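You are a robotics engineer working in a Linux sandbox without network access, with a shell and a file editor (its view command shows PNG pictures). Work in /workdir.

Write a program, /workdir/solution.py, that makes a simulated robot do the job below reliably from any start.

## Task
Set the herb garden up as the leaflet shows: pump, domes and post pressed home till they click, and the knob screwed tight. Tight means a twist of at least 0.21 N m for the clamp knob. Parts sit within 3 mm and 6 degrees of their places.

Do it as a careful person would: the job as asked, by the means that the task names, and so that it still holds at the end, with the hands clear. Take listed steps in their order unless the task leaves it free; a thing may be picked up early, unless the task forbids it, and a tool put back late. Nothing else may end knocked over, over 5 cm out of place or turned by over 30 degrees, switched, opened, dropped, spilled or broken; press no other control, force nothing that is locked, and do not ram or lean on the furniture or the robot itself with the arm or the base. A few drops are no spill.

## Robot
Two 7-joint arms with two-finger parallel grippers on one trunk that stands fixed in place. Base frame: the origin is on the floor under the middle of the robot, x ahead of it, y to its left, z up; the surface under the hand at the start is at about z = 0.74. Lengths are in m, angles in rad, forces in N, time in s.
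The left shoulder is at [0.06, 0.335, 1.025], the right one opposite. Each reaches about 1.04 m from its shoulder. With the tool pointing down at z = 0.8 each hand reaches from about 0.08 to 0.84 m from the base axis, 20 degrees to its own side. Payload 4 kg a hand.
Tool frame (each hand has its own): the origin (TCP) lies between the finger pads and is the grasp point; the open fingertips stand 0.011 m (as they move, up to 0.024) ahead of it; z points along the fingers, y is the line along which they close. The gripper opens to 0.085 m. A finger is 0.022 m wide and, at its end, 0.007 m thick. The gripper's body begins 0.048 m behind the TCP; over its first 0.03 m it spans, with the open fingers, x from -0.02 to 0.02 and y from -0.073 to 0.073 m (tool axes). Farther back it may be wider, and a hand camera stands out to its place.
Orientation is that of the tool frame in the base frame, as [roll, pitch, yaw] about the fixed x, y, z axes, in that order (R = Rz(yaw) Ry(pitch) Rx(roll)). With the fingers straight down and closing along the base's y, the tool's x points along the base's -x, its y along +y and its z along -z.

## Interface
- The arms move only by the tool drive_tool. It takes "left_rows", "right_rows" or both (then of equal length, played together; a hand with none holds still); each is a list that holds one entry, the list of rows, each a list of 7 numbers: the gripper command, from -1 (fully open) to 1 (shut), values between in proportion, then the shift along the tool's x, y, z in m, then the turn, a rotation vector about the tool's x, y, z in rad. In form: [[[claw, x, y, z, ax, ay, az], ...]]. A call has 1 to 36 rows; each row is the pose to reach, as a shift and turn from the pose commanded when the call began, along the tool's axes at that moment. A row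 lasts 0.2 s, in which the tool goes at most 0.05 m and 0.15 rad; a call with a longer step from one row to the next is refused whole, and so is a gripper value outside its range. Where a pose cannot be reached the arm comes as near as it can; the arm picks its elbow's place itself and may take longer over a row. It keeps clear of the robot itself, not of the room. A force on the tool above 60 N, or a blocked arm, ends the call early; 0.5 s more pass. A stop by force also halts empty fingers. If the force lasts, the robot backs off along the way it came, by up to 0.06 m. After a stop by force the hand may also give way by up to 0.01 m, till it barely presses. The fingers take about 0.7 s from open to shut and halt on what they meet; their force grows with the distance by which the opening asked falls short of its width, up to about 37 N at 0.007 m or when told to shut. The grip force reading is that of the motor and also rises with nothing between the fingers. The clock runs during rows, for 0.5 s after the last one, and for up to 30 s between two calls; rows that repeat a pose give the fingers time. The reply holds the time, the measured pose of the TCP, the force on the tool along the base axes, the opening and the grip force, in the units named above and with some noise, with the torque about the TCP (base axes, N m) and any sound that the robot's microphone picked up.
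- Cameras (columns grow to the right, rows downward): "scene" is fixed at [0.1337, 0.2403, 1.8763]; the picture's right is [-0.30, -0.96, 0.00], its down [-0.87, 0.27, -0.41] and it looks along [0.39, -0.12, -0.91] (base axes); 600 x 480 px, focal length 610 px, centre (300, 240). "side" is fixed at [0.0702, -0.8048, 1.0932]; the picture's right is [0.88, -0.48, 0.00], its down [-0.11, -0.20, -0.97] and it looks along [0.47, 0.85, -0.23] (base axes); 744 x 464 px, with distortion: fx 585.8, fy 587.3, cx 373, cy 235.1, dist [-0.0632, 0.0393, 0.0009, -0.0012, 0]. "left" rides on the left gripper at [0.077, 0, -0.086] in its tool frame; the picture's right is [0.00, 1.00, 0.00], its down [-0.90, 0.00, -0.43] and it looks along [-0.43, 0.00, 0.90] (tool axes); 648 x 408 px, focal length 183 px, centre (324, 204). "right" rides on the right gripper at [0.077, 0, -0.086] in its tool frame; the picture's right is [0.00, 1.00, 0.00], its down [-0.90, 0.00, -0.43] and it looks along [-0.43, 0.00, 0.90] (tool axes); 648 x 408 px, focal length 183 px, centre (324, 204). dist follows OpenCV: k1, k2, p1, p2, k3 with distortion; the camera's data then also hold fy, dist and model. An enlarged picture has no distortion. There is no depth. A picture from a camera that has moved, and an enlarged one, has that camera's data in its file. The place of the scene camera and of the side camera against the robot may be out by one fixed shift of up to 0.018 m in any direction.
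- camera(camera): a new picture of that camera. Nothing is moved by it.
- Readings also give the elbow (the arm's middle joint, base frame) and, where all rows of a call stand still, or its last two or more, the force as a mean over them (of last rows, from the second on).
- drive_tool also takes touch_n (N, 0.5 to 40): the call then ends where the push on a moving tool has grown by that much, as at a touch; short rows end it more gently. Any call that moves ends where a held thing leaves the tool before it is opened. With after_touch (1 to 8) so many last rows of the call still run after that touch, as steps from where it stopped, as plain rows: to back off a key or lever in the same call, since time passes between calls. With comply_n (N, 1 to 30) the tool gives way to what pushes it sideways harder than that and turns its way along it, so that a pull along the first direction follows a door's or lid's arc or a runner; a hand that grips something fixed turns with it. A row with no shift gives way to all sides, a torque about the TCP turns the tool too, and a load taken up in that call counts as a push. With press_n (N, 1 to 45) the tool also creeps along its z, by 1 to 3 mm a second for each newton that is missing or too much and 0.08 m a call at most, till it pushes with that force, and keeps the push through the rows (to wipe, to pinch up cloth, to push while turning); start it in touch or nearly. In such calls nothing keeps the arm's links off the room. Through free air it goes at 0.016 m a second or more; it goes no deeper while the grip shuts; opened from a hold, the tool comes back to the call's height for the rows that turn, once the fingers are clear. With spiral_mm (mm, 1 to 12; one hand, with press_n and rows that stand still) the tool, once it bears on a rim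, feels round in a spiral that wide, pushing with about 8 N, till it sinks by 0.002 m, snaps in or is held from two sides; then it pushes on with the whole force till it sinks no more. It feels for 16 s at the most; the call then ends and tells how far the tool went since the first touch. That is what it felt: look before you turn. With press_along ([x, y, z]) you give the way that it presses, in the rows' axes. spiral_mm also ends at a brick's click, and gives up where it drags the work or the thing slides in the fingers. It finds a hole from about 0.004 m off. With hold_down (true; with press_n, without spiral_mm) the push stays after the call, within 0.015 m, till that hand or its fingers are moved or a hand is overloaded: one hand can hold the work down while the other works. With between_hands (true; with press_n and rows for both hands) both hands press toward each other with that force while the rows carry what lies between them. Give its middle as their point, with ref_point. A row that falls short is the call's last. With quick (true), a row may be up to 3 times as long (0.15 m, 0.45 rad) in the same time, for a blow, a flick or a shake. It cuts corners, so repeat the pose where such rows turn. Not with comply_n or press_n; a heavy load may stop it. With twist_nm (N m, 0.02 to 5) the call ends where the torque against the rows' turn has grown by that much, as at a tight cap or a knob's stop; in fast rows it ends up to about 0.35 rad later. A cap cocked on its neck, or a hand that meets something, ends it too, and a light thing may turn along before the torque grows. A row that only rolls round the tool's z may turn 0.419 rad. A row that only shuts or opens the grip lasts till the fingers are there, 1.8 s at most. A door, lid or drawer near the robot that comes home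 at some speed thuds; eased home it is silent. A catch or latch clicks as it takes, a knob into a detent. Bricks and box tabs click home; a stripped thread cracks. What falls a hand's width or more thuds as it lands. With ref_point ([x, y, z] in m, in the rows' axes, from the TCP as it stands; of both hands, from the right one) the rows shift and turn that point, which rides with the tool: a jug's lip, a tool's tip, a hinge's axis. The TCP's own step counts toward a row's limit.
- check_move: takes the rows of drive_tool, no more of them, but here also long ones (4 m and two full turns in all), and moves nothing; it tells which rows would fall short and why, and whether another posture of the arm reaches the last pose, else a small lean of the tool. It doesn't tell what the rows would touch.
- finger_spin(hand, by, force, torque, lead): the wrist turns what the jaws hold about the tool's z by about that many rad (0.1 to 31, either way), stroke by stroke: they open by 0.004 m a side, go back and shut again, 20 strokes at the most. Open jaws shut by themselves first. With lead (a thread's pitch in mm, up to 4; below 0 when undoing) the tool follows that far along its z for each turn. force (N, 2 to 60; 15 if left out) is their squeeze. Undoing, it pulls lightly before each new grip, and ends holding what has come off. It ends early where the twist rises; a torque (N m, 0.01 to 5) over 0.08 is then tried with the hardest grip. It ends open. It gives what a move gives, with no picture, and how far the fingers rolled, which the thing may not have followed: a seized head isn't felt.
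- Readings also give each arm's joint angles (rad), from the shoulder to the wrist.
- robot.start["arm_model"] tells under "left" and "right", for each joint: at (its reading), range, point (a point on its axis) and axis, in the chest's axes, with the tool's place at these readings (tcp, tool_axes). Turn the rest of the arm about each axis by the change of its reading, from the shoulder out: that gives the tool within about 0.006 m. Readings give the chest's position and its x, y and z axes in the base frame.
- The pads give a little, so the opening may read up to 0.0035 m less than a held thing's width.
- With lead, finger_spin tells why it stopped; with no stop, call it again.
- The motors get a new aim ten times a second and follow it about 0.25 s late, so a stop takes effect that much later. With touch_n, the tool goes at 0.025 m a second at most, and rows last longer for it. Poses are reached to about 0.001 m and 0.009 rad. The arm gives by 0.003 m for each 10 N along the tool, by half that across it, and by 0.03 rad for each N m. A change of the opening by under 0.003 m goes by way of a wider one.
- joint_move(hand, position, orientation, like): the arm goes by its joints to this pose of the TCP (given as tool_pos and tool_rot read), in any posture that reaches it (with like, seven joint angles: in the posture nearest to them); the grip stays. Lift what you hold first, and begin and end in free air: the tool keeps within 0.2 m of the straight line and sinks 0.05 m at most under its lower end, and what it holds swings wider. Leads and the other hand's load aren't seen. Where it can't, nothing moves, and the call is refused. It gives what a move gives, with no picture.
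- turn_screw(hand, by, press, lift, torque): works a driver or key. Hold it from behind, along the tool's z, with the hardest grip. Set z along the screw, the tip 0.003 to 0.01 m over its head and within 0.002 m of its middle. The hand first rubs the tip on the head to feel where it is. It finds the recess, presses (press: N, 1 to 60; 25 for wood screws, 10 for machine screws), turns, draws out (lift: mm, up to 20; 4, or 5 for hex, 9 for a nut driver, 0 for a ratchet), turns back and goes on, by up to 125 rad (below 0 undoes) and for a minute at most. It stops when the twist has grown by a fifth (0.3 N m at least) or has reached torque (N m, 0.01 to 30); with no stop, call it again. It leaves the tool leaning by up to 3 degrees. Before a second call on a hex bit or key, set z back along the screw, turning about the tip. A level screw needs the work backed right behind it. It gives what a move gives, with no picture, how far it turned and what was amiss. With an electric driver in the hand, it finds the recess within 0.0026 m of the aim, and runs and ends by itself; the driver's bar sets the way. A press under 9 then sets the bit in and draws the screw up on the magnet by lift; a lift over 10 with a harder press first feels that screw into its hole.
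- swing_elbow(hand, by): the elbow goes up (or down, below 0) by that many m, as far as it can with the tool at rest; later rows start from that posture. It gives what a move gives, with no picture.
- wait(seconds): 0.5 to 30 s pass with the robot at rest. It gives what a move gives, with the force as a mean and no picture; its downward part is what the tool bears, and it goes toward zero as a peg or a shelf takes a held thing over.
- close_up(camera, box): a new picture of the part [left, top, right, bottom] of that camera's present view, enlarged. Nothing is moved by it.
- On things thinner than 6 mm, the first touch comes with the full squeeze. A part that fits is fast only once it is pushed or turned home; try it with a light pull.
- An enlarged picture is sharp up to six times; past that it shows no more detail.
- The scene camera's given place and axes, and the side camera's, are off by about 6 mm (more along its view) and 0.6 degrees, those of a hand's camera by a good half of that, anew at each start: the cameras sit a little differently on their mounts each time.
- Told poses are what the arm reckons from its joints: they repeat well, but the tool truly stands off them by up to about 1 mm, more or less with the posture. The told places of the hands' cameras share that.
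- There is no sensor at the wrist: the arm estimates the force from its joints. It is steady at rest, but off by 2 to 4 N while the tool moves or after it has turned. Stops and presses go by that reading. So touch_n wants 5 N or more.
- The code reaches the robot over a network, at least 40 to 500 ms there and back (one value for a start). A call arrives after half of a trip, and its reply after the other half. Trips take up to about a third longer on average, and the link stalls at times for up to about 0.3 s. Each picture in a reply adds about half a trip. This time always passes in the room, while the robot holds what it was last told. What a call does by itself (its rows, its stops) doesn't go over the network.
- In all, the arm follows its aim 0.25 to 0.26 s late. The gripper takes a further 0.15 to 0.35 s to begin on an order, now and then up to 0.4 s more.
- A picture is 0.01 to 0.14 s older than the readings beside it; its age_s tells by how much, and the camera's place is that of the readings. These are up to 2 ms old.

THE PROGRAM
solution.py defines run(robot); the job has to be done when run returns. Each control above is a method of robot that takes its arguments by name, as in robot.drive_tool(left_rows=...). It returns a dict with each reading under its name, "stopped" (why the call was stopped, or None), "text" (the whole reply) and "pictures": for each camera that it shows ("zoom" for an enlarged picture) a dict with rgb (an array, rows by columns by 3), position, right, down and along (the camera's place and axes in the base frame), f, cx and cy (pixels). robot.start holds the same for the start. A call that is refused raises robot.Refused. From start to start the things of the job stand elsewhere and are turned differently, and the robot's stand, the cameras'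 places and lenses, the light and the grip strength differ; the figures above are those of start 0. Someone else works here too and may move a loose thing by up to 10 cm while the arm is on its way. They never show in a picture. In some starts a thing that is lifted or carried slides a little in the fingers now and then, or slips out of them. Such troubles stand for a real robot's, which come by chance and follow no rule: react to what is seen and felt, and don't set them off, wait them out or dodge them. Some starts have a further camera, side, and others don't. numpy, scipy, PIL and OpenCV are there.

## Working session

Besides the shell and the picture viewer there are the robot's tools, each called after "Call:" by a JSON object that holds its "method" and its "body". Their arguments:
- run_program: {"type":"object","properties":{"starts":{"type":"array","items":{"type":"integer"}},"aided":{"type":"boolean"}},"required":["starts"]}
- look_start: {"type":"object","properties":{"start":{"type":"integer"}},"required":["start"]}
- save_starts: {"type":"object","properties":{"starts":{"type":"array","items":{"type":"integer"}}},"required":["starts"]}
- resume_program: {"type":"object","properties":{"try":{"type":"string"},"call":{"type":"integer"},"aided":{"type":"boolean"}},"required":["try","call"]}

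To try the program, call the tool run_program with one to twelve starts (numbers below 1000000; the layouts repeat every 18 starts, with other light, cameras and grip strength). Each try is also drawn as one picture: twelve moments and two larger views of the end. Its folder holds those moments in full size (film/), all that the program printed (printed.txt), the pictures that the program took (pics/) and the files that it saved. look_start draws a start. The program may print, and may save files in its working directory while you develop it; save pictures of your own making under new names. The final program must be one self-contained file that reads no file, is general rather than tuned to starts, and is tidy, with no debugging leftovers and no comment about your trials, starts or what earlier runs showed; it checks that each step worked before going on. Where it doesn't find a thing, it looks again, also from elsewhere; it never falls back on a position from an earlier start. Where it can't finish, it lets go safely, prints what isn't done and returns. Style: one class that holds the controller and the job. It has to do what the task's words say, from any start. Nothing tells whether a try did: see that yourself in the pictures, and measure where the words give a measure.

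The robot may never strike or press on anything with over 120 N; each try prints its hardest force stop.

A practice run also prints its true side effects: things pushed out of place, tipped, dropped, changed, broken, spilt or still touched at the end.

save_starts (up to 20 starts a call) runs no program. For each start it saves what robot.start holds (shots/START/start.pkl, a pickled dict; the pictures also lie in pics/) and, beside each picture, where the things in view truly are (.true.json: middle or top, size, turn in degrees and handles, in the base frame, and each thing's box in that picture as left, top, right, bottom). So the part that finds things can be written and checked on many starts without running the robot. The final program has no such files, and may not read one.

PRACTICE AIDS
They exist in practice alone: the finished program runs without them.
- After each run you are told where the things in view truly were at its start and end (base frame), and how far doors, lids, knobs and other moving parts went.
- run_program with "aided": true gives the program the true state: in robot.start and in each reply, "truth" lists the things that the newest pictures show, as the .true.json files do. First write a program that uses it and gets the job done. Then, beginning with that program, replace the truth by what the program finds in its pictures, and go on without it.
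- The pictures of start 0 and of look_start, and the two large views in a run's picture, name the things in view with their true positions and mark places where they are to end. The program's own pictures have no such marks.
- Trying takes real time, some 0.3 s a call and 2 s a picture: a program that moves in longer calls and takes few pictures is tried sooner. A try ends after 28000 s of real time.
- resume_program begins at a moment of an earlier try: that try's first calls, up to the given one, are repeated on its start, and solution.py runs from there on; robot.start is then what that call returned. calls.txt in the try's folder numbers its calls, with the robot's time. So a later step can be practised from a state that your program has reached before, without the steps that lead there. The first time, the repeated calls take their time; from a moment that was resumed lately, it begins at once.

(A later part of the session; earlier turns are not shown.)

```bash
cd /workdir && cat src/00_head.py src/10_geometry.py src/20_parts.py
```

```text
"""Sets up the herb garden: pump, deck, baskets, plugs, domes, post, hood and clamp knob.

Parts are found by laying their outlines on the pictures. Each one is measured again in the
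fingers, together with its seat, and is lowered until it is felt, or heard, to be home.
"""
from functools import lru_cache
from itertools import product
from types import SimpleNamespace as Record

import cv2
import numpy as np
from numpy.linalg import inv, norm
from scipy import ndimage
from scipy.optimize import least_squares
from scipy.spatial import ConvexHull, KDTree
from scipy.spatial.transform import Rotation

MM = 0.001
X, Y, Z = 0, 1, 2
UP = np.array([0.0, 0.0, 1.0])
ROUND = 24                  # the symmetry that stands for a round part

TABLE = 0.74
WORK_AREA = np.array([(0.27, 1.0), (-0.55, 0.75)])      # x and y ranges in which parts are looked for
SPARE_AREA = np.array([(0.38, 0.70), (-0.35, 0.55)])    # and those in which they may be set down

SIDES = {"left": 1, "right": -1}
SHOULDERS = {hand: np.array([0.06, 0.335 * side, 1.025]) for hand, side in SIDES.items()}
UPPER_ARM, FOREARM, WRIST_TO_TCP = 0.4208, 0.3143, 0.3095
ELBOW_UP = [0.0, 0.2, 0.0, 1.5, 0.0, 1.4, 0.0]
WIDEST = 0.085
WIDER_TO_TAKE, WIDER_TO_LEAVE = 18 * MM, 10 * MM        # the opening beyond a part's width
TILTS = np.radians([-50, -37, -25, -12, 0, 12, 25, 37, 50, 65])
HOVER = 0.075               # the height above a grasp from which the hand looks at the part
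AMPLE = 0.025               # a clearance beyond which more is of no use
LONG = 0.06                 # the half length from which a part counts as long
TWIST = 0.3                 # N m on the knob, with a margin over the 0.21 that counts as tight
LAST_NIP = 0.4              # and that of a last short turn, since the arm only estimates the twist
ASKEW = np.radians(1.0)     # the hood's turn on the post beyond which it is set square again
ARM_GIVE = np.radians(0.8)  # how much of a turn the arm and the pads take up before the hood follows
PATIENCE = 16               # the moves, failed ones included, that one step of the leaflet may take

PROFILE = 40                # samples to each side of an edge
FAINT_EDGE = 0.05           # the change of tone that counts as half an edge
SURE, LIKELY, FOUND = 0.6, 0.52, 0.45       # the least scores of a clear, a fair and a faint sighting
STILL_THERE = 0.33                          # that of a thing which is where it was expected
BEYOND_DOUBT = 0.78                         # and one that no thing reaches away from its true place


# ---------------------------------------------------------------- geometry

def changed(record, **fields):
    return Record(**{**vars(record), **fields})


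def pose(position=(0, 0, 0), turn=(0, 0, 0)):
    """A 4 x 4 pose from a position and a rotation vector."""
    result = np.eye(4)
    result[:3, :3] = Rotation.from_rotvec(turn).as_matrix()
    result[:3, 3] = position
    return result


def upright(position, yaw=0.0):
    return pose(position, (0, 0, yaw))


def shifted(frame, shift):
    """The frame moved along the base axes."""
    return pose(shift) @ frame


def raised(frame, height):
    return shifted(frame, (0, 0, height))


def carry(frame, points):
    return np.asarray(points) @ frame[:3, :3].T + frame[:3, 3]


def turn_of(frame):
    return Rotation.from_matrix(frame[:3, :3]).as_rotvec()


def yaw_of(frame):
    """The heading of a frame whose y axis is about level."""
    return np.arctan2(-frame[0, 1], frame[1, 1])


def stands(frame):
    return frame[2, 2] > 0.99


def wrap(angle):
    return (angle + np.pi) % (2 * np.pi) - np.pi


def tool_pose(position, heading, tilt=0.0, bank=0.0):
    """Fingers down, camera toward the heading; tilt swings the fingers that way, bank sideways."""
    return upright(position, heading) @ pose(turn=(np.pi + bank, 0, 0)) @ pose(turn=(0, tilt, 0))


def heading_of(tool):
    return np.arctan2(tool[0, 1], -tool[1, 1])


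def over(tool, height):
    """The tool moved upward, but square to the line along which its fingers close."""
    way = UP - tool[:3, Y] * tool[2, Y]
    return shifted(tool, height * way / way[2])


def turned(frame, count):
    """A pose and its copies, turned evenly about its own z axis."""
    return np.array([frame @ upright((0, 0, 0), 2 * np.pi * k / count) for k in range(count)])


def turned_like(frame, count, model):
    """Of those copies, the one that is turned most like the model."""
    return max(turned(frame, count), key=lambda copy: np.sum(copy[:3, :3] * model[:3, :3]))


def part_way(move, share):
    return pose(move[:3, 3] * share, turn_of(move) * share)


def between(first, second, step, turn_step=0.1):
    """Poses along the straight way from one pose to another, the first left out."""
    move = inv(first) @ second
    count = int(max(norm(move[:3, 3]) / step, norm(turn_of(move)) / turn_step)) + 1
    return [first @ part_way(move, k / count) for k in range(1, count + 1)]


def ring(radius, z, x=0.0, y=0.0, count=24):
    angles = np.arange(count) * 2 * np.pi / count
    return np.c_[x + radius * np.cos(angles), y + radius * np.sin(angles), np.full(count, z)] * MM


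def rectangle(half_x, half_y, z, x=0.0, y=0.0):
    corners = ((-1, -1), (1, -1), (1, 1), (-1, 1))
    return np.array([(x + a * half_x, y + b * half_y, z) for a, b in corners]) * MM


def lathe(*profile):
    return np.vstack([ring(radius, z) for radius, z in profile])


def box(half_x, half_y, low, high, x=0.0, y=0.0, fillet=0.0):
    """The corner points of a box; a fillet rounds all of its edges."""
    core = np.vstack([rectangle(half_x - fillet, half_y - fillet, z, x, y)
                      for z in (low + fillet, high - fillet)])
    if not fillet:
        return core
    ball = np.vstack([ring(fillet * np.cos(a), fillet * np.sin(a), count=12)
                      for a in np.radians(np.arange(-90, 91, 30))])
    return (core[:, None] + ball).reshape(-1, 3)


def shape(solids, loops=(), spacing=2.0):
    """A body of convex solids, sampled along its edges; loops are drawn on it, anticlockwise as they are seen."""
    edges, faces = [], []
    for points in solids:
        hull = ConvexHull(points)
        faces.append(np.unique(hull.equations.round(6), axis=0))
        for i, neighbours in enumerate(hull.neighbors):
            for k, j in enumerate(neighbours):
                first, second = hull.equations[i, :3], hull.equations[j, :3]
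                if i < j and first @ second < 0.9999:
                    edges.append((*points[np.delete(hull.simplices[i], k)], first, second,
                                  first @ second < 0.75))
    for loop in loops:
        outward = np.cross(loop[1] - loop[0], loop[2] - loop[1])
        edges += [(a, b, outward, outward, True) for a, b in zip(loop, np.roll(loop, -1, axis=0))]
    samples = []
    for a, b, first, second, sharp in edges:
        length = norm(b - a)
        count = int(length / (spacing * MM) + 0.6)
        samples += [(*(a + (b - a) * (k + 0.5) / count), *((b - a) / length), *first, *second, sharp)
                    for k in range(count)]
    samples, corners = np.array(samples), np.vstack(solids)
    low, high = corners.min(axis=0), corners.max(axis=0)
    body = Record(solids=solids, loops=loops, faces=faces, corners=corners,
                  middle=(low + high) / 2, half=(high - low) / 2, radius=norm(high - low) / 2,
                  points=samples[:, :3], tangents=samples[:, 3:6],
                  sides=(samples[:, 6:9], samples[:, 9:12]), sharp=samples[:, 12] > 0)
    scatter = np.random.default_rng(0).uniform(low, high, (3000, 3))
    body.inside = scatter[distance_to(body, np.eye(4), scatter) < -MM][:30]
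    return body


def middle_of(thing):
    return carry(thing.frame, thing.kind.body.middle)


def lowest(body, frame):
    return carry(frame, body.corners)[:, 2].min()


def joined(members):
    """One body made of several, each given with its pose."""
    return shape([carry(frame, solid) for body, frame in members for solid in body.solids],
                 [carry(frame, loop) for body, frame in members for loop in body.loops], spacing=3)


def first_hits(bodies, starts, ends):
    """The share of the way from each start to its end at which a body is met; 1 where none is."""
    starts, ends = np.broadcast_arrays(starts, ends)
    shares = np.ones(len(starts))
    for body, frame in bodies:
        points, rays = carry(inv(frame), starts), (ends - starts) @ frame[:3, :3]
        near = np.flatnonzero(norm(np.cross(body.middle - points, rays), axis=1) < body.radius * norm(rays, axis=1))
        for faces in body.faces if len(near) else ():
            height = points[near] @ faces[:, :3].T + faces[:, 3] + 0.15 * MM
            rate = rays[near] @ faces[:, :3].T + 1e-12
            crossing = -height / rate
            enter = np.where(rate < 0, crossing, 0).max(axis=1)
            leave = np.where(rate > 0, crossing, 1).min(axis=1)
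            shares[near] = np.minimum(shares[near], np.where(enter < leave, enter, 1))
    return shares


def in_sight(points, bodies, eye):
    """Which of the points can be seen from the eye, past the bodies."""
    return first_hits(bodies, points, eye) == 1


def grid(area, step, z=0.0):
    return np.array(list(product(*(np.arange(low, high, step) for low, high in area), [z]))).reshape(-1, 3)


def distance_to(body, frame, points):
    """A lower bound on each point's distance from the body; below zero inside it."""
    points = carry(inv(frame), points)
    return np.min([(points @ faces[:, :3].T + faces[:, 3]).max(axis=1) for faces in body.faces], axis=0)


# ---------------------------------------------------------------- the kit and the gripper (sizes in mm)

HOLES = (-75, 0, 75)
SOCKET = 66.1
TANK = shape([box(122, 2.25, 0, 80, y=y, fillet=1.5) for y in (-45.6, 45.6)]
             + [box(2.3, 44.8, 0, 80, x=x, fillet=1.5) for x in (-122.7, 122.7)]
             + [box(122, 45, 0, 8), box(18.1, 18.1, 0, 80, y=SOCKET)],
             [rectangle(12.3, 12.3, 80, y=SOCKET), rectangle(19.6, 16.5, 13.3, x=-37.5)], spacing=3)
PUMP = shape([box(15.9, 13, 0, 20.2, fillet=1.5), lathe((3.7, 20.2), (3.7, 30))], spacing=0.9)
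DECK = shape([box(119.2, 42, 0, 12)], [ring(21.7, 12, x) for x in HOLES], spacing=3)
BASKET = shape([lathe((15.8, 0), (21.2, 29), (21.2, 36)), lathe((26.5, 36), (26.5, 38.9)),
                lathe((21.1, 38.9), (21.1, 48), (20.1, 50))], [ring(18.1, 50)])
PLUG = shape([lathe((11.7, 0), (16.35, 26), (16.3, 57.5))])
DOME = shape([lathe((25.1, 0), (25.1, 25.7), (21.15, 35.2))])
POST = shape([box(9.7, 9.7, 0, 169.5), box(5.9, 5.9, 169.5, 189), lathe((2.9, 189), (2.9, 202.2))],
             6 * [rectangle(9.7, 9.7, 0)], spacing=1)       # the foot, which has to meet the socket, counts most
BLOCK = shape([box(33, 33, 0, 34, fillet=4)], [rectangle(13, 13, 34)])
HOOD = shape([box(110.3, 22.15, 0, 16.6, fillet=5.3), box(16, 31.9, 0, 20, y=50.1)],
             [rectangle(100, 3.75, 16.6), rectangle(6.5, 6.5, 20, y=SOCKET), rectangle(6.5, 6.5, 0, y=SOCKET)[::-1]]
             + [ring(3.1, 0, x, y, count=6)[::-1] for x, y in product(range(-90, 91, 20), (-9, 9))], spacing=3)
KNOB = shape([lathe((13, 0), (15.05, 4), (15.05, 18), (13.05, 20))], spacing=1.5)
SHUT_FINGERS = shape([box(11, 2.475, -13.6, 20.4, y=y) for y in (-3.225, 3.225)]
                     + [np.vstack([box(7.5, 12.55, -13, 11.7), rectangle(7.5, 10.5, 16.7)])], spacing=0.5)
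LEAFLET = shape([carry(pose(7 * MM * UP, (np.pi / 3, 0, 0)),
                       np.vstack([box(210, 148.5, -4, 0, y=148.5), rectangle(170, 125, -40, y=125)]))], spacing=5)
IN_BLOCK = pose(6 * MM * UP)
HANGING = pose((0, 0.6 * MM, -3 * MM), (0.052, 0, 0))      # the hood on the post, until the knob is tight


def grip_at(point, width, below, axis=None, lean=180, cost=0.0):
    """A way to hold a part: at a point, closing along one of its axes (any across it if it is round).

    The fingertips may reach so far below the point, and the fingers lean by so many degrees.
    """
    return Record(point=np.array(point) * MM, width=width * MM, below=below * MM, axis=axis,
                  lean=np.radians(lean), cost=cost)


def on_table(body, frame):
    """The pose, turned as it is, at which the body touches the table with its middle over the base's origin."""
    x, y, _ = carry(frame, body.middle)
    return shifted(frame, (-x, -y, TABLE - lowest(body, frame)))


def kind_of(name, body, colour=None, symmetry=1, count=1, grips=(), rests=((0, 0),), leans=(), clicks=False):
    """A kind of thing, with the turns about x and y, in degrees, at which it may rest or lean on another."""
    rests, leans = ([on_table(body, pose(turn=np.radians([*turn, 0]))) for turn in turns] for turns in (rests, leans))
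    return Record(name=name, body=body, colour=colour, symmetry=symmetry, count=count, grips=grips,
                  rests=rests, leans=leans, clicks=clicks)


PACKED_POST = kind_of("packed post", joined([(BLOCK, inv(IN_BLOCK)), (POST, np.eye(4))]), symmetry=4)
EMPTY_BLOCK = kind_of("block", BLOCK)
STANDING_LEAFLET = kind_of("leaflet", LEAFLET, "pale")
KINDS = {kind.name: kind for kind in [          # in the order in which they are looked for
    kind_of("tank", TANK, "pale",
            grips=[grip_at((0, 70, 68), 36.6, 10, X, 70, 0.5),
                   *(grip_at((x, y, 72), 4.7, 8, Y, 70) for x, y in ((0, -45.6), (-40, 45.6), (40, 45.6))),
                   *(grip_at((x, 0, 76), 4.7, 6, X, 30) for x in (-122.6, 122.6))]),
    kind_of("deck", DECK, "green", 2, leans=[(0, 9), (0, 18), (0, 27), (18, 0), (36, 0), (15, 15), (-15, 15)],
            grips=[grip_at((x, 0, 7), 34.9, 5.5, X, 8) for x in (-38, 38)]),
    kind_of("hood", HOOD, "pale", rests=[(0, 0), (90, 0), (174.4, 0)],
            leans=product((-22, 0, 22), (-24, -12, 0, 12, 24)),
            grips=[grip_at((0, 37, 10), 32, 8, X, 40), grip_at((0, 58, 10), 32, 8, X, cost=8),
                   *(grip_at((x, 0, 10), 44, 8, Y, 55, abs(x) / 60) for x in (-60, -32, 32, 60))]),
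    kind_of("pump", PUMP, "blue", 2, clicks=True, rests=[(0, 0), (90, 0), (0, 90), (133, 0), (0, 141)],
            grips=[grip_at((0, 0, 15), 32, 7, X), grip_at((0, 0, 12), 26, 9, Y)]),
    kind_of("knob", KNOB, "green", ROUND, rests=[(0, 0), (0, 90)], grips=[grip_at((0, 0, 11), 30.3, 8)]),
    kind_of("basket", BASKET, "dark", ROUND, 3, rests=[(0, 0), (0, 73.4), (0, 180)],
            grips=[grip_at((0, 0, 45), 41.8, 5.3), grip_at((0, 0, 37.5), 53, 25, cost=1.5)]),
    kind_of("dome", DOME, "pale", ROUND, 3, clicks=True, rests=[(0, 0), (0, 90), (0, 180)],
            grips=[grip_at((0, 0, 17), 50.6, 11)]),
    kind_of("plug", PLUG, "dark", ROUND, 3, rests=[(0, 0), (0, 90), (0, 180)],
            grips=[grip_at((0, 0, 53), 32.5, 5), grip_at((0, 0, 40), 32.5, 25, cost=1),
                   grip_at((0, 0, 28.8), 57.7, 25, Z, cost=3)]),
    kind_of("post", POST, None, 4, clicks=True, rests=[(0, 90)], leans=product([0], range(62, 119, 7)),
            grips=[grip_at((0, 0, z), 20, 12, axis, cost=(158 - z) / 25)
                   for z, axis in product((158, 105, 60, 15), (X, Y))])]}
ELBOW_ROOM = shape([lathe((100, -50), (100, 50))], spacing=20)


def is_packed(thing):
    return thing.kind.name == "post" and stands(thing.frame) and thing.frame[2, 3] < TABLE + 0.02


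def sits_at(thing, place):
    offset = turned_like(thing.frame, thing.kind.symmetry, place) - place
    return (norm(carry(offset, thing.kind.body.middle)) < 4 * MM
            and norm(carry(offset, thing.kind.body.corners), axis=1).max() < 7 * MM)


def leaflet_steps():
    """Each part's seat in the tank's axes, with the step that bears it.

    Three heights over the seat go with it: below the first a part has gone in, at the second it is
    about to meet the seat's rim, and at the third it clears all the rest.
    """
    def step(name, position, host, heights):
        home, entry, lift = np.array(heights) * MM
        return Record(kind=KINDS[name], seat=pose(np.array(position) * MM), host=host, home=home, entry=entry,
                      lift=lift, sag=HANGING if name == "hood" else np.eye(4), doubts=0)

    tank = step("tank", (0, 0, 0), None, (0, 0, 0))
    pump = step("pump", (-37.5, 0, 8), tank, (3.7, 11, 87))
    deck = step("deck", (0, 0, 68), tank, (3, 17, 32))
    baskets = [step("basket", (x, 0, 44), deck, (4.5, 22, 66)) for x in HOLES]
    plugs = [step("plug", (x, 0, 48), basket, (4, 36, 80)) for x, basket in zip(HOLES, baskets)]
    domes = [step("dome", (x, 0, 83), basket, (5.3, 16, 55)) for x, basket in zip(HOLES, baskets)]
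    post = step("post", (0, SOCKET, 45), tank, (6, 40, 93))
    hood = step("hood", (0, 0, 215), post, (4, 24, 50))
    knob = step("knob", (0, SOCKET, 241), post, (3.7, 11, 22))
    return [tank, pump, deck, *baskets, *plugs, *domes, post, hood, knob]


# Before these steps, the hand that carries that part must reach these points of the tank with upright fingers.
UPRIGHT_WORK = {"pump": ("deck", np.array([(0, 0, 125)]) * MM),
                "post": ("hood", np.array([(0, 37, 290), (0, SOCKET, 300)]) * MM)}


def fingertip(opening):
    """How far the fingertips stand ahead of the TCP, in m."""
    return np.sqrt((57 * MM) ** 2 - (opening / 2 - 6.4 * MM) ** 2) - 33 * MM


@lru_cache(maxsize=None)
def gripper(opening):
    """The fingers, their links and the palm, in the tool's axes."""
    def slab(half_x, near, far, z):
        return rectangle(half_x, (far - near) / 2, z, y=(far + near) / 2)

    pad, tip = opening / 2 / MM, fingertip(opening) / MM
    finger = np.vstack([slab(11, pad, pad + 7, tip), slab(11, pad, pad + 13, tip - 14),
                        slab(14, pad, pad + 13, tip - 42)])
    links = np.vstack([slab(14, pad, pad + 32, tip - 42), slab(20, 8, 73, -80)])
    return shape([finger, finger * (1, -1, 1), links, links * (1, -1, 1), box(20, 25, -80, -48)], spacing=8)


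HAND_BALLS = np.array([(80, 0, -98, 28), (50, 0, -125, 20), (0, 0, -105, 40)]      # x, y, z, radius
                      + [(0, 0, z, 50) for z in range(-350, -140, 40)]) * MM
HAND_CAMERA = pose((0.0767, 0, -0.0865), (-0.3485, -0.3485, 1.5423))
KNUCKLES = shape([box(13.5, 15, -40, -16)])
```

```bash
cd /workdir && sed -n 1,420p src/50_robot.py
```

```text
# ---------------------------------------------------------------- the controller and the job

class Gardener:
    """Drives the arms and builds the garden. A setback is raised as a RuntimeError and tried again."""

    def __init__(self, robot):
        self.robot = robot
        self.reading = robot.start
        self.openings = dict.fromkeys(SIDES, 0.0)
        self.slack = dict.fromkeys(SIDES, np.eye(4))        # from each tool to the pose that it was told
        self.lenses = {hand: make_view(robot.start["pictures"][hand]) for hand in SIDES}
        self.mounts = dict.fromkeys([*SIDES, "scene"], np.eye(4))
        self.first_place = None     # the tank's, known once the cameras are calibrated
        self.things = []            # what stands on the table, each with its kind and its frame
        self.load = None            # the transfer whose part is in the fingers
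        self.astray = {}            # the kinds of which one may have fallen, and about where
        self.misses = []            # where a part was seen but could not be taken
        self.blind_spots = []       # where a view once failed to show a part
        self.shunned = []           # the spare places that an arm did not get to
        self.failed = []            # the tool poses at which a grasp came to nothing
        self.stuck = set(SIDES)     # the arms that need a fresh posture
        self.latched = 0            # the catches heard to take, less those heard to let go
        first, *self.to_do = leaflet_steps()
        self.built = [first]
        self.kinds = dict(KINDS)    # here the tank's kind grows with what is built into it
        self.tight = self.square = False
        self.patience = PATIENCE

    # ------------------------------------------------------------ moving

    def call(self, control, **arguments):
        """Uses one of the robot's controls, and listens."""
        reply = getattr(self.robot, control)(**arguments)
        heard = str(reply.get("heard"))
        self.latched += heard.count("snap") + heard.count("click") - heard.count("pop")
        return reply

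    def tool(self, hand):
        turn = Rotation.from_euler("xyz", self.reading[f"{hand}_tool_rot"]).as_rotvec()
        return pose(self.reading[f"{hand}_tool_pos"], turn)

    def aim(self, hand):
        return self.tool(hand) @ self.slack[hand]

    def width(self, hand):
        return self.reading[f"{hand}_grip_width"]

    def miss(self, hand, goal):
        """How far the tool is from a pose, with a turn counted at a lever of 0.1 m."""
        error = inv(self.tool(hand)) @ goal
        return max(norm(error[:3, 3]), 0.1 * norm(turn_of(error)))

    def drive(self, hand, tools, **options):
        """Takes the tool through the poses; tells why it was stopped, if it was."""
        claw = 1 - 2 * min(self.openings[hand], WIDEST) / WIDEST
        for first in range(0, len(tools), 36):
            batch = tools[first:first + 36]
            before = self.tool(self.load.hand if self.load else hand)
            rows = np.array([(claw, *move[:3, 3], *turn_of(move)) for move in inv(self.aim(hand)) @ batch])
            self.reading = self.call("drive_tool", **{f"{hand}_rows": [rows.round(6).tolist()]}, **options)
            arrived = self.miss(hand, batch[-1]) < 2 * MM
            self.slack[hand] = part_way(inv(self.tool(hand)) @ batch[-1], 0.7 if arrived else 0)
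            if self.load and self.width(self.load.hand) < self.load.grip.width - 5 * MM:
                name = self.load.part.kind.name
                self.astray[name], self.load = (before + self.tool(self.load.hand))[:3, 3] / 2, None
                raise RuntimeError(f"the {name} slipped out of the fingers")
            if self.reading["stopped"]:
                return self.reading["stopped"]
            if self.miss(hand, batch[-1]) > 0.02:
                return "out of reach"
            if not options and norm(self.reading[f"{hand}_contact_force"]) > 18:
                return "something is in the way"
        return None

    def grip(self, hand, opening):
        self.openings[hand] = opening
        self.drive(hand, [self.aim(hand)])
        self.drive(hand, [self.aim(hand)] * 2)

    def feel(self, hand, goal, force, step=5 * MM):
        """Goes straight and slowly toward a pose; tells whether a push of that force ended the move."""
        return bool(self.drive(hand, between(self.aim(hand), goal, step), touch_n=force))

    def shift(self, hand, goal):
        """Goes straight to a pose nearby, through free air."""
        for _ in range(2):
            stopped = self.drive(hand, between(self.aim(hand), goal, 0.015))
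            if not stopped:
                return
        self.stuck.add(hand)
        raise RuntimeError(f"the {hand} hand was stopped: {stopped}")

    def travel(self, hand, goal):
        """Goes to a pose by a way that clears everything, once the other hand has stood back."""
        for other in SIDES:
            if other != hand and self.miss(other, parking(other)) > 0.02:
                self.go(other, parking(other))
        if abs(self.reading[f"{hand}_joint angles"][2]) > 1.3 and not self.load:
            self.straighten(hand)
        self.go(hand, goal)

    def go(self, hand, goal):
        """Goes to a pose over everything in between; a stop for a part that was lost before is passed over."""
        load = self.load if self.load and self.load.hand == hand else None
        balls = hand_balls(load.grip.width if load else self.openings[hand], load)
        for _ in range(2):
            tools = route(hand, self.tool(hand), goal, balls, self.bodies(), 0.03 if load else 0.04)
            stopped = self.drive(hand, tools) if tools else "no free way"
            if not stopped:
                return
            if "left the tool" not in stopped:
                break
        self.stuck.add(hand)
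        raise RuntimeError(f"the {hand} hand did not get through: {stopped}")

    def park(self):
        for hand in SIDES:
            if self.miss(hand, parking(hand)) > 0.02:
                self.go(hand, parking(hand))

    def straighten(self, hand):
        """Takes the hand high above everything, where the arm can swing into its plain posture, elbow up."""
        if self.things:
            self.attempt(self.go, hand, home(hand))
        if self.tool(hand)[2, 3] < 1.1:
            inward = 0.15 * (SHOULDERS[hand] - self.tool(hand)[:3, 3])
            above = shifted(self.tool(hand), (*inward[:2], 1.12 - self.tool(hand)[2, 3]))
            self.drive(hand, between(self.aim(hand), above, 0.02), **({"touch_n": 15} if self.things else {}))
        self.stuck.discard(hand)
        if self.tool(hand)[2, 3] > 1.09:
            orientation = Rotation.from_matrix(home(hand)[:3, :3]).as_euler("xyz")
            self.reading = self.call("joint_move", hand=hand, position=home(hand)[:3, 3].tolist(),
                                     orientation=orientation.tolist(), like=ELBOW_UP)

    # ------------------------------------------------------------ looking

    def named(self, name):
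        return [thing for thing in self.things if thing.kind.name == name]

    @property
    def tank(self):
        if not self.named("tank"):
            raise RuntimeError("the tank is not in sight")
        return self.named("tank")[0]

    def bodies(self, *without):
        return [(thing.kind.body, thing.frame) for thing in self.things
                if not any(thing is other for other in without)]

    def forget(self, *things):
        self.things = [thing for thing in self.things if not any(thing is other for other in things)]

    def note(self, thing):
        self.forget(thing)
        self.things.append(thing)
        if thing.kind.name == "tank" and self.first_place is not None:      # only its socket tells its sides apart
            thing.frame = turned_like(thing.frame, 2, self.first_place)
        if is_packed(thing):
            self.forget(*self.named("block"))
            self.things.append(Record(kind=EMPTY_BLOCK, frame=thing.frame @ inv(IN_BLOCK)))

    def doubt(self, part):
        """Has the part looked for anew, from all sides."""
        self.forget(part)
        self.astray[part.kind.name] = middle_of(part)

    def lose(self, part):
        """As doubt, and the next sighting at that place counts for less."""
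        self.doubt(part)
        self.misses.append(middle_of(part))

    def lens_at(self, hand, tool):
        """A view that tells what the hand's camera would take in with the tool at that pose."""
        frame = tool @ HAND_CAMERA @ self.mounts[hand]
        return changed(self.lenses[hand], frame=frame, eye=frame[:3, 3])

    def look(self, hand, points=None, margin=15):
        """A view from the hand's camera, enlarged round the points if there are any."""
        if points is None:
            picture = self.call("camera", camera=hand)["pictures"][hand]
        else:
            lens = self.lens_at(hand, self.tool(hand))
            size, pixels = np.array(lens.rgb.shape[1::-1]), project(lens, points)
            low, high = np.clip([pixels.min(axis=0) - margin, pixels.max(axis=0) + margin], 0, size)
            half = size / 2 * max(*(high - low) / size, 1 / 6)
            middle = np.clip((low + high) / 2, half, size - half)
            window = np.rint([*(middle - half), *(middle + half)]).astype(int).tolist()
            picture = self.call("close_up", camera=hand, box=window)["pictures"]["zoom"]
        view = make_view(picture, self.mounts[hand])
        view.tool = view.frame @ inv(HAND_CAMERA @ self.mounts[hand])
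        view.covers = [(gripper(round(self.width(hand), 3)), view.tool)]
        return view

    def scene_picture(self):
        """The scene camera's picture at twice its size, pieced together, with both arms out of the way."""
        self.park()
        whole = self.call("camera", camera="scene")["pictures"]["scene"]
        height, width = np.array(np.shape(whole["rgb"])[:2]) // 2
        rgb = cv2.resize(np.asarray(whole["rgb"], np.float32), None, fx=2, fy=2)
        for left, top in product((0, width), (0, height)):
            window = np.array([left, top, left + width, top + height]).tolist()
            tile = self.call("close_up", camera="scene", box=window)["pictures"]["zoom"]["rgb"]
            tile = cv2.resize(np.asarray(tile, np.float32), (2 * width, 2 * height))
            quarter = rgb[2 * top:2 * (top + height), 2 * left:2 * (left + width)]
            quarter[:] = tile * np.median((quarter + 1) / (tile + 1), axis=(0, 1))
        return {**whole, "rgb": rgb, **{key: 2 * whole[key] for key in ("f", "cx", "cy")}}

    @staticmethod
    def nearer_hand(point):
        return min(SIDES, key=lambda hand: norm(point - SHOULDERS[hand]))

    def look_round(self, hand, points, margin):
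        """Views of the points from one side, from the front and from the other side."""
        x, y, _ = points.mean(axis=0) - SHOULDERS[hand]
        bearing = upright(SHOULDERS[hand] * (1, 1, 0), np.arctan2(y, x))
        radius = np.clip(np.hypot(x, y) - 0.1, 0.25, 0.58)
        for side in (SIDES[hand], 0, -SIDES[hand]):
            self.travel(hand, bearing @ tool_pose((radius, 0.07 * side, 1.05), 1.3 * side, 0 if side else radius))
            yield self.look(hand, points, margin)

    def look_over(self, area):
        """Such views of an area of the table, with the nearer hand."""
        points = np.array(list(product(*area, (TABLE, TABLE + 0.08))))
        hand = self.nearer_hand(points.mean(axis=0))
        self.openings[hand] = WIDEST
        return list(self.look_round(hand, points, 5))

    def missing(self):
        """For each kind of which some are unaccounted for, how many."""
        away = [step.kind.name for step in self.built[1:]] + ([self.load.part.kind.name] if self.load else [])
        counts = {name: KINDS[name].count - away.count(name) - len(self.named(name)) for name in KINDS}
        return {name: count for name, count in counts.items() if count > 0}

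    def check_things(self, view, wanted=None):
        """Measures again the wanted part and whatever else the view shows well; forgets what is gone."""
        for thing in [thing for thing in self.things if thing.kind.grips]:
            kind, own = (PACKED_POST, self.named("block")) if is_packed(thing) else (thing.kind, [])
            views = covered([view], self.bodies(thing, *own))
            sharp = norm(thing.frame[:3, 3] - view.eye) / view.f < 1.8 * MM
            if thing is wanted or sharp and colour_share(views, kind, thing.frame)[1] > 0.75:
                frame, score = follow(views, kind, thing.frame, 12 * MM)
                if score > (FOUND if kind.body.half[X] > LONG else STILL_THERE):
                    thing.frame = frame
                    self.note(thing)
                elif thing is wanted or all(norm(middle_of(thing) - spot) > 5 * MM for spot in self.blind_spots):
                    self.blind_spots.append(middle_of(thing))
                    self.forget(thing)

    def sightings(self, views, kind, area, count, fallen):
        """The likeliest things of a kind in the views, each with its score."""
        seats = [self.tank.frame @ step.seat @ step.sag for step in self.next_steps()
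                 if step.kind is kind and len(views) > 1 and self.named("tank")]
        hits = search(covered(views, self.bodies()), kind, area, count, fallen, seats)
        if kind.name == "post":
            for frame, score in search(covered(views, self.bodies(*self.named("block"))), PACKED_POST, area):
                _, own = settle(covered(views, [(BLOCK, frame @ inv(IN_BLOCK))]), kind, frame, 3 * MM, expected=True)
                hits.append((frame, min(score, own) + 0.05))
        things = [(Record(kind=kind, frame=frame), score) for frame, score in hits]
        return best_first([(thing, score - 0.07 * sum(norm(middle_of(thing) - miss) < 0.015 for miss in self.misses))
                           for thing, score in things])[:count]

    def find(self, views, kind, area, needed, count=1):
        """Notes the things of a kind that show well enough: in one view if they stand, in several however they lie."""
        for thing, score in self.sightings(views, kind, area, count, len(views) > 1):
            if score > needed:
                self.note(thing)

    def glance(self, view, area):
        """Finds missing parts in a single view, unless they may have fallen."""
        for name, count in self.missing().items():
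            if name == "tank" or name not in self.astray:
                self.find([view], self.kinds[name], area, FOUND if name == "tank" else SURE, count)

    def likely_areas(self, scene, names):
        """Where to look for such parts, the likeliest area first, each with the score needed there."""
        hints = [(spot, FOUND) for spot in self.astray.values()]
        for name, fallen in product(names, (False, True)):
            hints += [(middle_of(thing), score)
                      for thing, score in self.sightings([scene], self.kinds[name], WORK_AREA, 3, fallen)]
        spots = [spot for spot, _ in best_first(hints)]
        for needed, spots in ((SURE, spots), (LIKELY, spots), (SURE, list(grid(WORK_AREA + (0.12, 0), 0.22)))):
            while spots:
                yield area_round(spots[0], 0.13), needed
                spots = [spot for spot in spots if norm((spot - spots[0])[:2]) > 0.09]

    def survey(self):
        """Accounts for every part: from the scene camera, else by looking over one area after another."""
        if not self.missing():
            return
        scene = make_view(self.scene_picture(), self.mounts["scene"])
        self.check_things(scene)
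        self.glance(scene, WORK_AREA)
        for area, needed in self.likely_areas(scene, self.missing()):
            if not self.missing():
                return
            views = self.look_over(area)
            self.check_things(views[1])
            for name, count in self.missing().items():
                self.find(views, self.kinds[name], area, needed, count)
        if self.missing():
            self.patience -= PATIENCE // 2
            raise RuntimeError("not found: " + ", ".join(self.missing()))

    # ------------------------------------------------------------ calibrating

    def sight_tank(self, view, area):
        """A list with the view and the empty tank's pose in it, if a camera whose mount isn't known shows it."""
        for frame, _ in search(covered([view], self.bodies(*self.named("tank"))), KINDS["tank"], area):
            seen, score = fit_freely(view, TANK, frame, 1.2)
            if score > (FOUND if self.named("tank") else LIKELY):
                self.forget(*self.named("tank"))
                self.note(Record(kind=KINDS["tank"], frame=frame))
                return [(view, seen)]
        return []

    def locate_tank(self):
        scene = make_view(self.scene_picture())
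        self.find([scene], STANDING_LEAFLET, WORK_AREA, FOUND)
        if not self.sight_tank(scene, WORK_AREA) and not any(
                self.sight_tank(view, area)
                for area, _ in self.likely_areas(scene, ["tank"]) for view in self.look_over(area)):
            self.patience -= PATIENCE // 2
            raise RuntimeError("not found: tank")

    def calibrate_hand(self, hand):
        """Finds how the hand's camera sits, from its shut fingers and from three views of the tank."""
        self.openings[hand], glimpses = 0, []
        for view in self.look_round(hand, carry(self.tank.frame, TANK.corners), 30):
            glimpses += self.sight_tank(view, area_round(self.tank.frame[:3, 3], 0.11))
        if len(glimpses) < 2:
            raise RuntimeError(f"the {hand} camera does not show the tank")
        majority = sum(seen for _, seen in glimpses)
        sightings = [(view, TANK, fit_freely(view, TANK, turned_like(seen, 2, majority), 0.6)[0])
                     for view, seen in glimpses]
        view = self.look(hand, carry(self.tool(hand), SHUT_FINGERS.corners))
        view.covers = [(KNUCKLES, view.tool)]
        guesses = [view.tool @ pose(MM * np.array(shift)) for shift in product((-4, 4), (-4, 4), (-9, -3, 3, 9))]
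        seen, _ = best_first([fit([view], SHUT_FINGERS, guess, [8 * MM] * 3 + [0.006] * 3, tolerance=0.15 * MM)
                              for guess in guesses])[0]
        place = turned_like(self.tank.frame, 2, majority)
        self.mounts[hand], self.tank.frame, error = solve_mount((view, SHUT_FINGERS, seen), view.tool, sightings, place)
        if error > 0.0022:
            raise RuntimeError(f"the views of the {hand} camera do not agree")

    def calibrate(self):
        """Finds how all three cameras sit on their mounts, and then where everything stands."""
        self.things, self.mounts = [], dict.fromkeys(self.mounts, np.eye(4))
        self.locate_tank()
        for hand in SIDES:
            self.calibrate_hand(hand)
        picture, tank = self.scene_picture(), self.tank
        for view, seen in self.sight_tank(make_view(picture), area_round(tank.frame[:3, 3], 0.06)):
            self.mounts["scene"] = solve_mount((view, TANK, turned_like(seen, 2, tank.frame)), tank.frame)[0]
        self.things, self.first_place = [tank], tank.frame
        view = make_view(picture, self.mounts["scene"])
        self.find([view], STANDING_LEAFLET, WORK_AREA, FOUND)
        self.glance(view, WORK_AREA)

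    # ------------------------------------------------------------ handling parts

    def plan(self, part, targets, lift=HOVER, surcharges=0.0):
        return best_transfer(part, np.array(targets), self.bodies(part), lift, surcharges, self.failed)

    def take(self, transfer):
        """Looks at the part from above and grips it; False if things have moved, so that the plan is void."""
        hand, part = transfer.hand, transfer.part
        planned = [(thing, thing.frame) for thing in (part, self.tank)]
        self.openings[hand] = transfer.opening
        self.failed.append(part.frame @ transfer.grasp)
        self.travel(hand, over(part.frame @ transfer.grasp, HOVER))
        view = self.look(hand)
        self.check_things(view, part)
        if self.missing() or any(norm((thing.frame - frame)[:3, 3]) > 6 * MM for thing, frame in planned):
            self.glance(view, area_round(self.failed.pop()[:3, 3], 0.2))
            return False
        goal = part.frame @ transfer.grasp
        self.shift(hand, over(goal, HOVER - 10 * MM))
        blocked = self.feel(hand, over(goal, 5 * MM), 12) or self.feel(hand, goal, 12, 2 * MM)
        if not blocked:
            self.grip(hand, 0)
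        if blocked or abs(self.width(hand) - transfer.grip.width) > 3.5 * MM:
            self.lose(part)
            self.let_go(hand, transfer.opening)
            raise RuntimeError(f"the fingers did not get hold of the {part.kind.name}")
        self.failed.pop()
        return True

    def lift(self, transfer):
        self.load = transfer
        self.forget(transfer.part)
        self.shift(transfer.hand, raised(self.tool(transfer.hand), HOVER))

    def let_go(self, hand, opening, height=HOVER):
        self.load = None
        self.grip(hand, opening)
        self.shift(hand, raised(self.tool(hand), height))

    def measure_load(self, view):
        """Finds how the part sits in the fingers; it may have slid, or turned between the pads."""
        def fit_from(angle, slide, sink, turn, handicap):
            start = pivot @ pose(turn=(0, angle, 0)) @ inv(pivot) @ expected
            spread = (slide, 0.5 * MM, sink, 0.015, turn, 0.015)
            frame, score = fit([view], load.part.kind.body, start, spread, pivot, 0.4 * MM)
            return frame, score - handicap - 0.3 * norm(turn_of(inv(expected) @ frame))

        load, expected = self.load, view.tool @ self.load.hold
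        pivot = pose(carry(expected, load.grip.point), turn_of(view.tool))
        fits = [fit_from(0, 2 * MM, 0.5 * MM, min(0.03, 1.5 * MM / load.grip.point[2]), 0)]
        fits += [fit_from(angle, 8 * MM, 8 * MM, 0.1, 0.04) for angle in np.linspace(-0.3, 0.3, 5)]
        frame, score = best_first(fits)[0]
        if score > STILL_THERE:
            load.hold = inv(view.tool) @ frame

    def move_aside(self, part, keep_free=()):
        """Stands a part on a free place or, failing that, lays it there; False if no hand can get at it."""
        for rest in part.kind.rests:
            places, surcharges = spare_places(part, rest, [*self.bodies(part), *keep_free, *self.shunned])
            transfer = self.plan(part, places, HOVER, surcharges)
```

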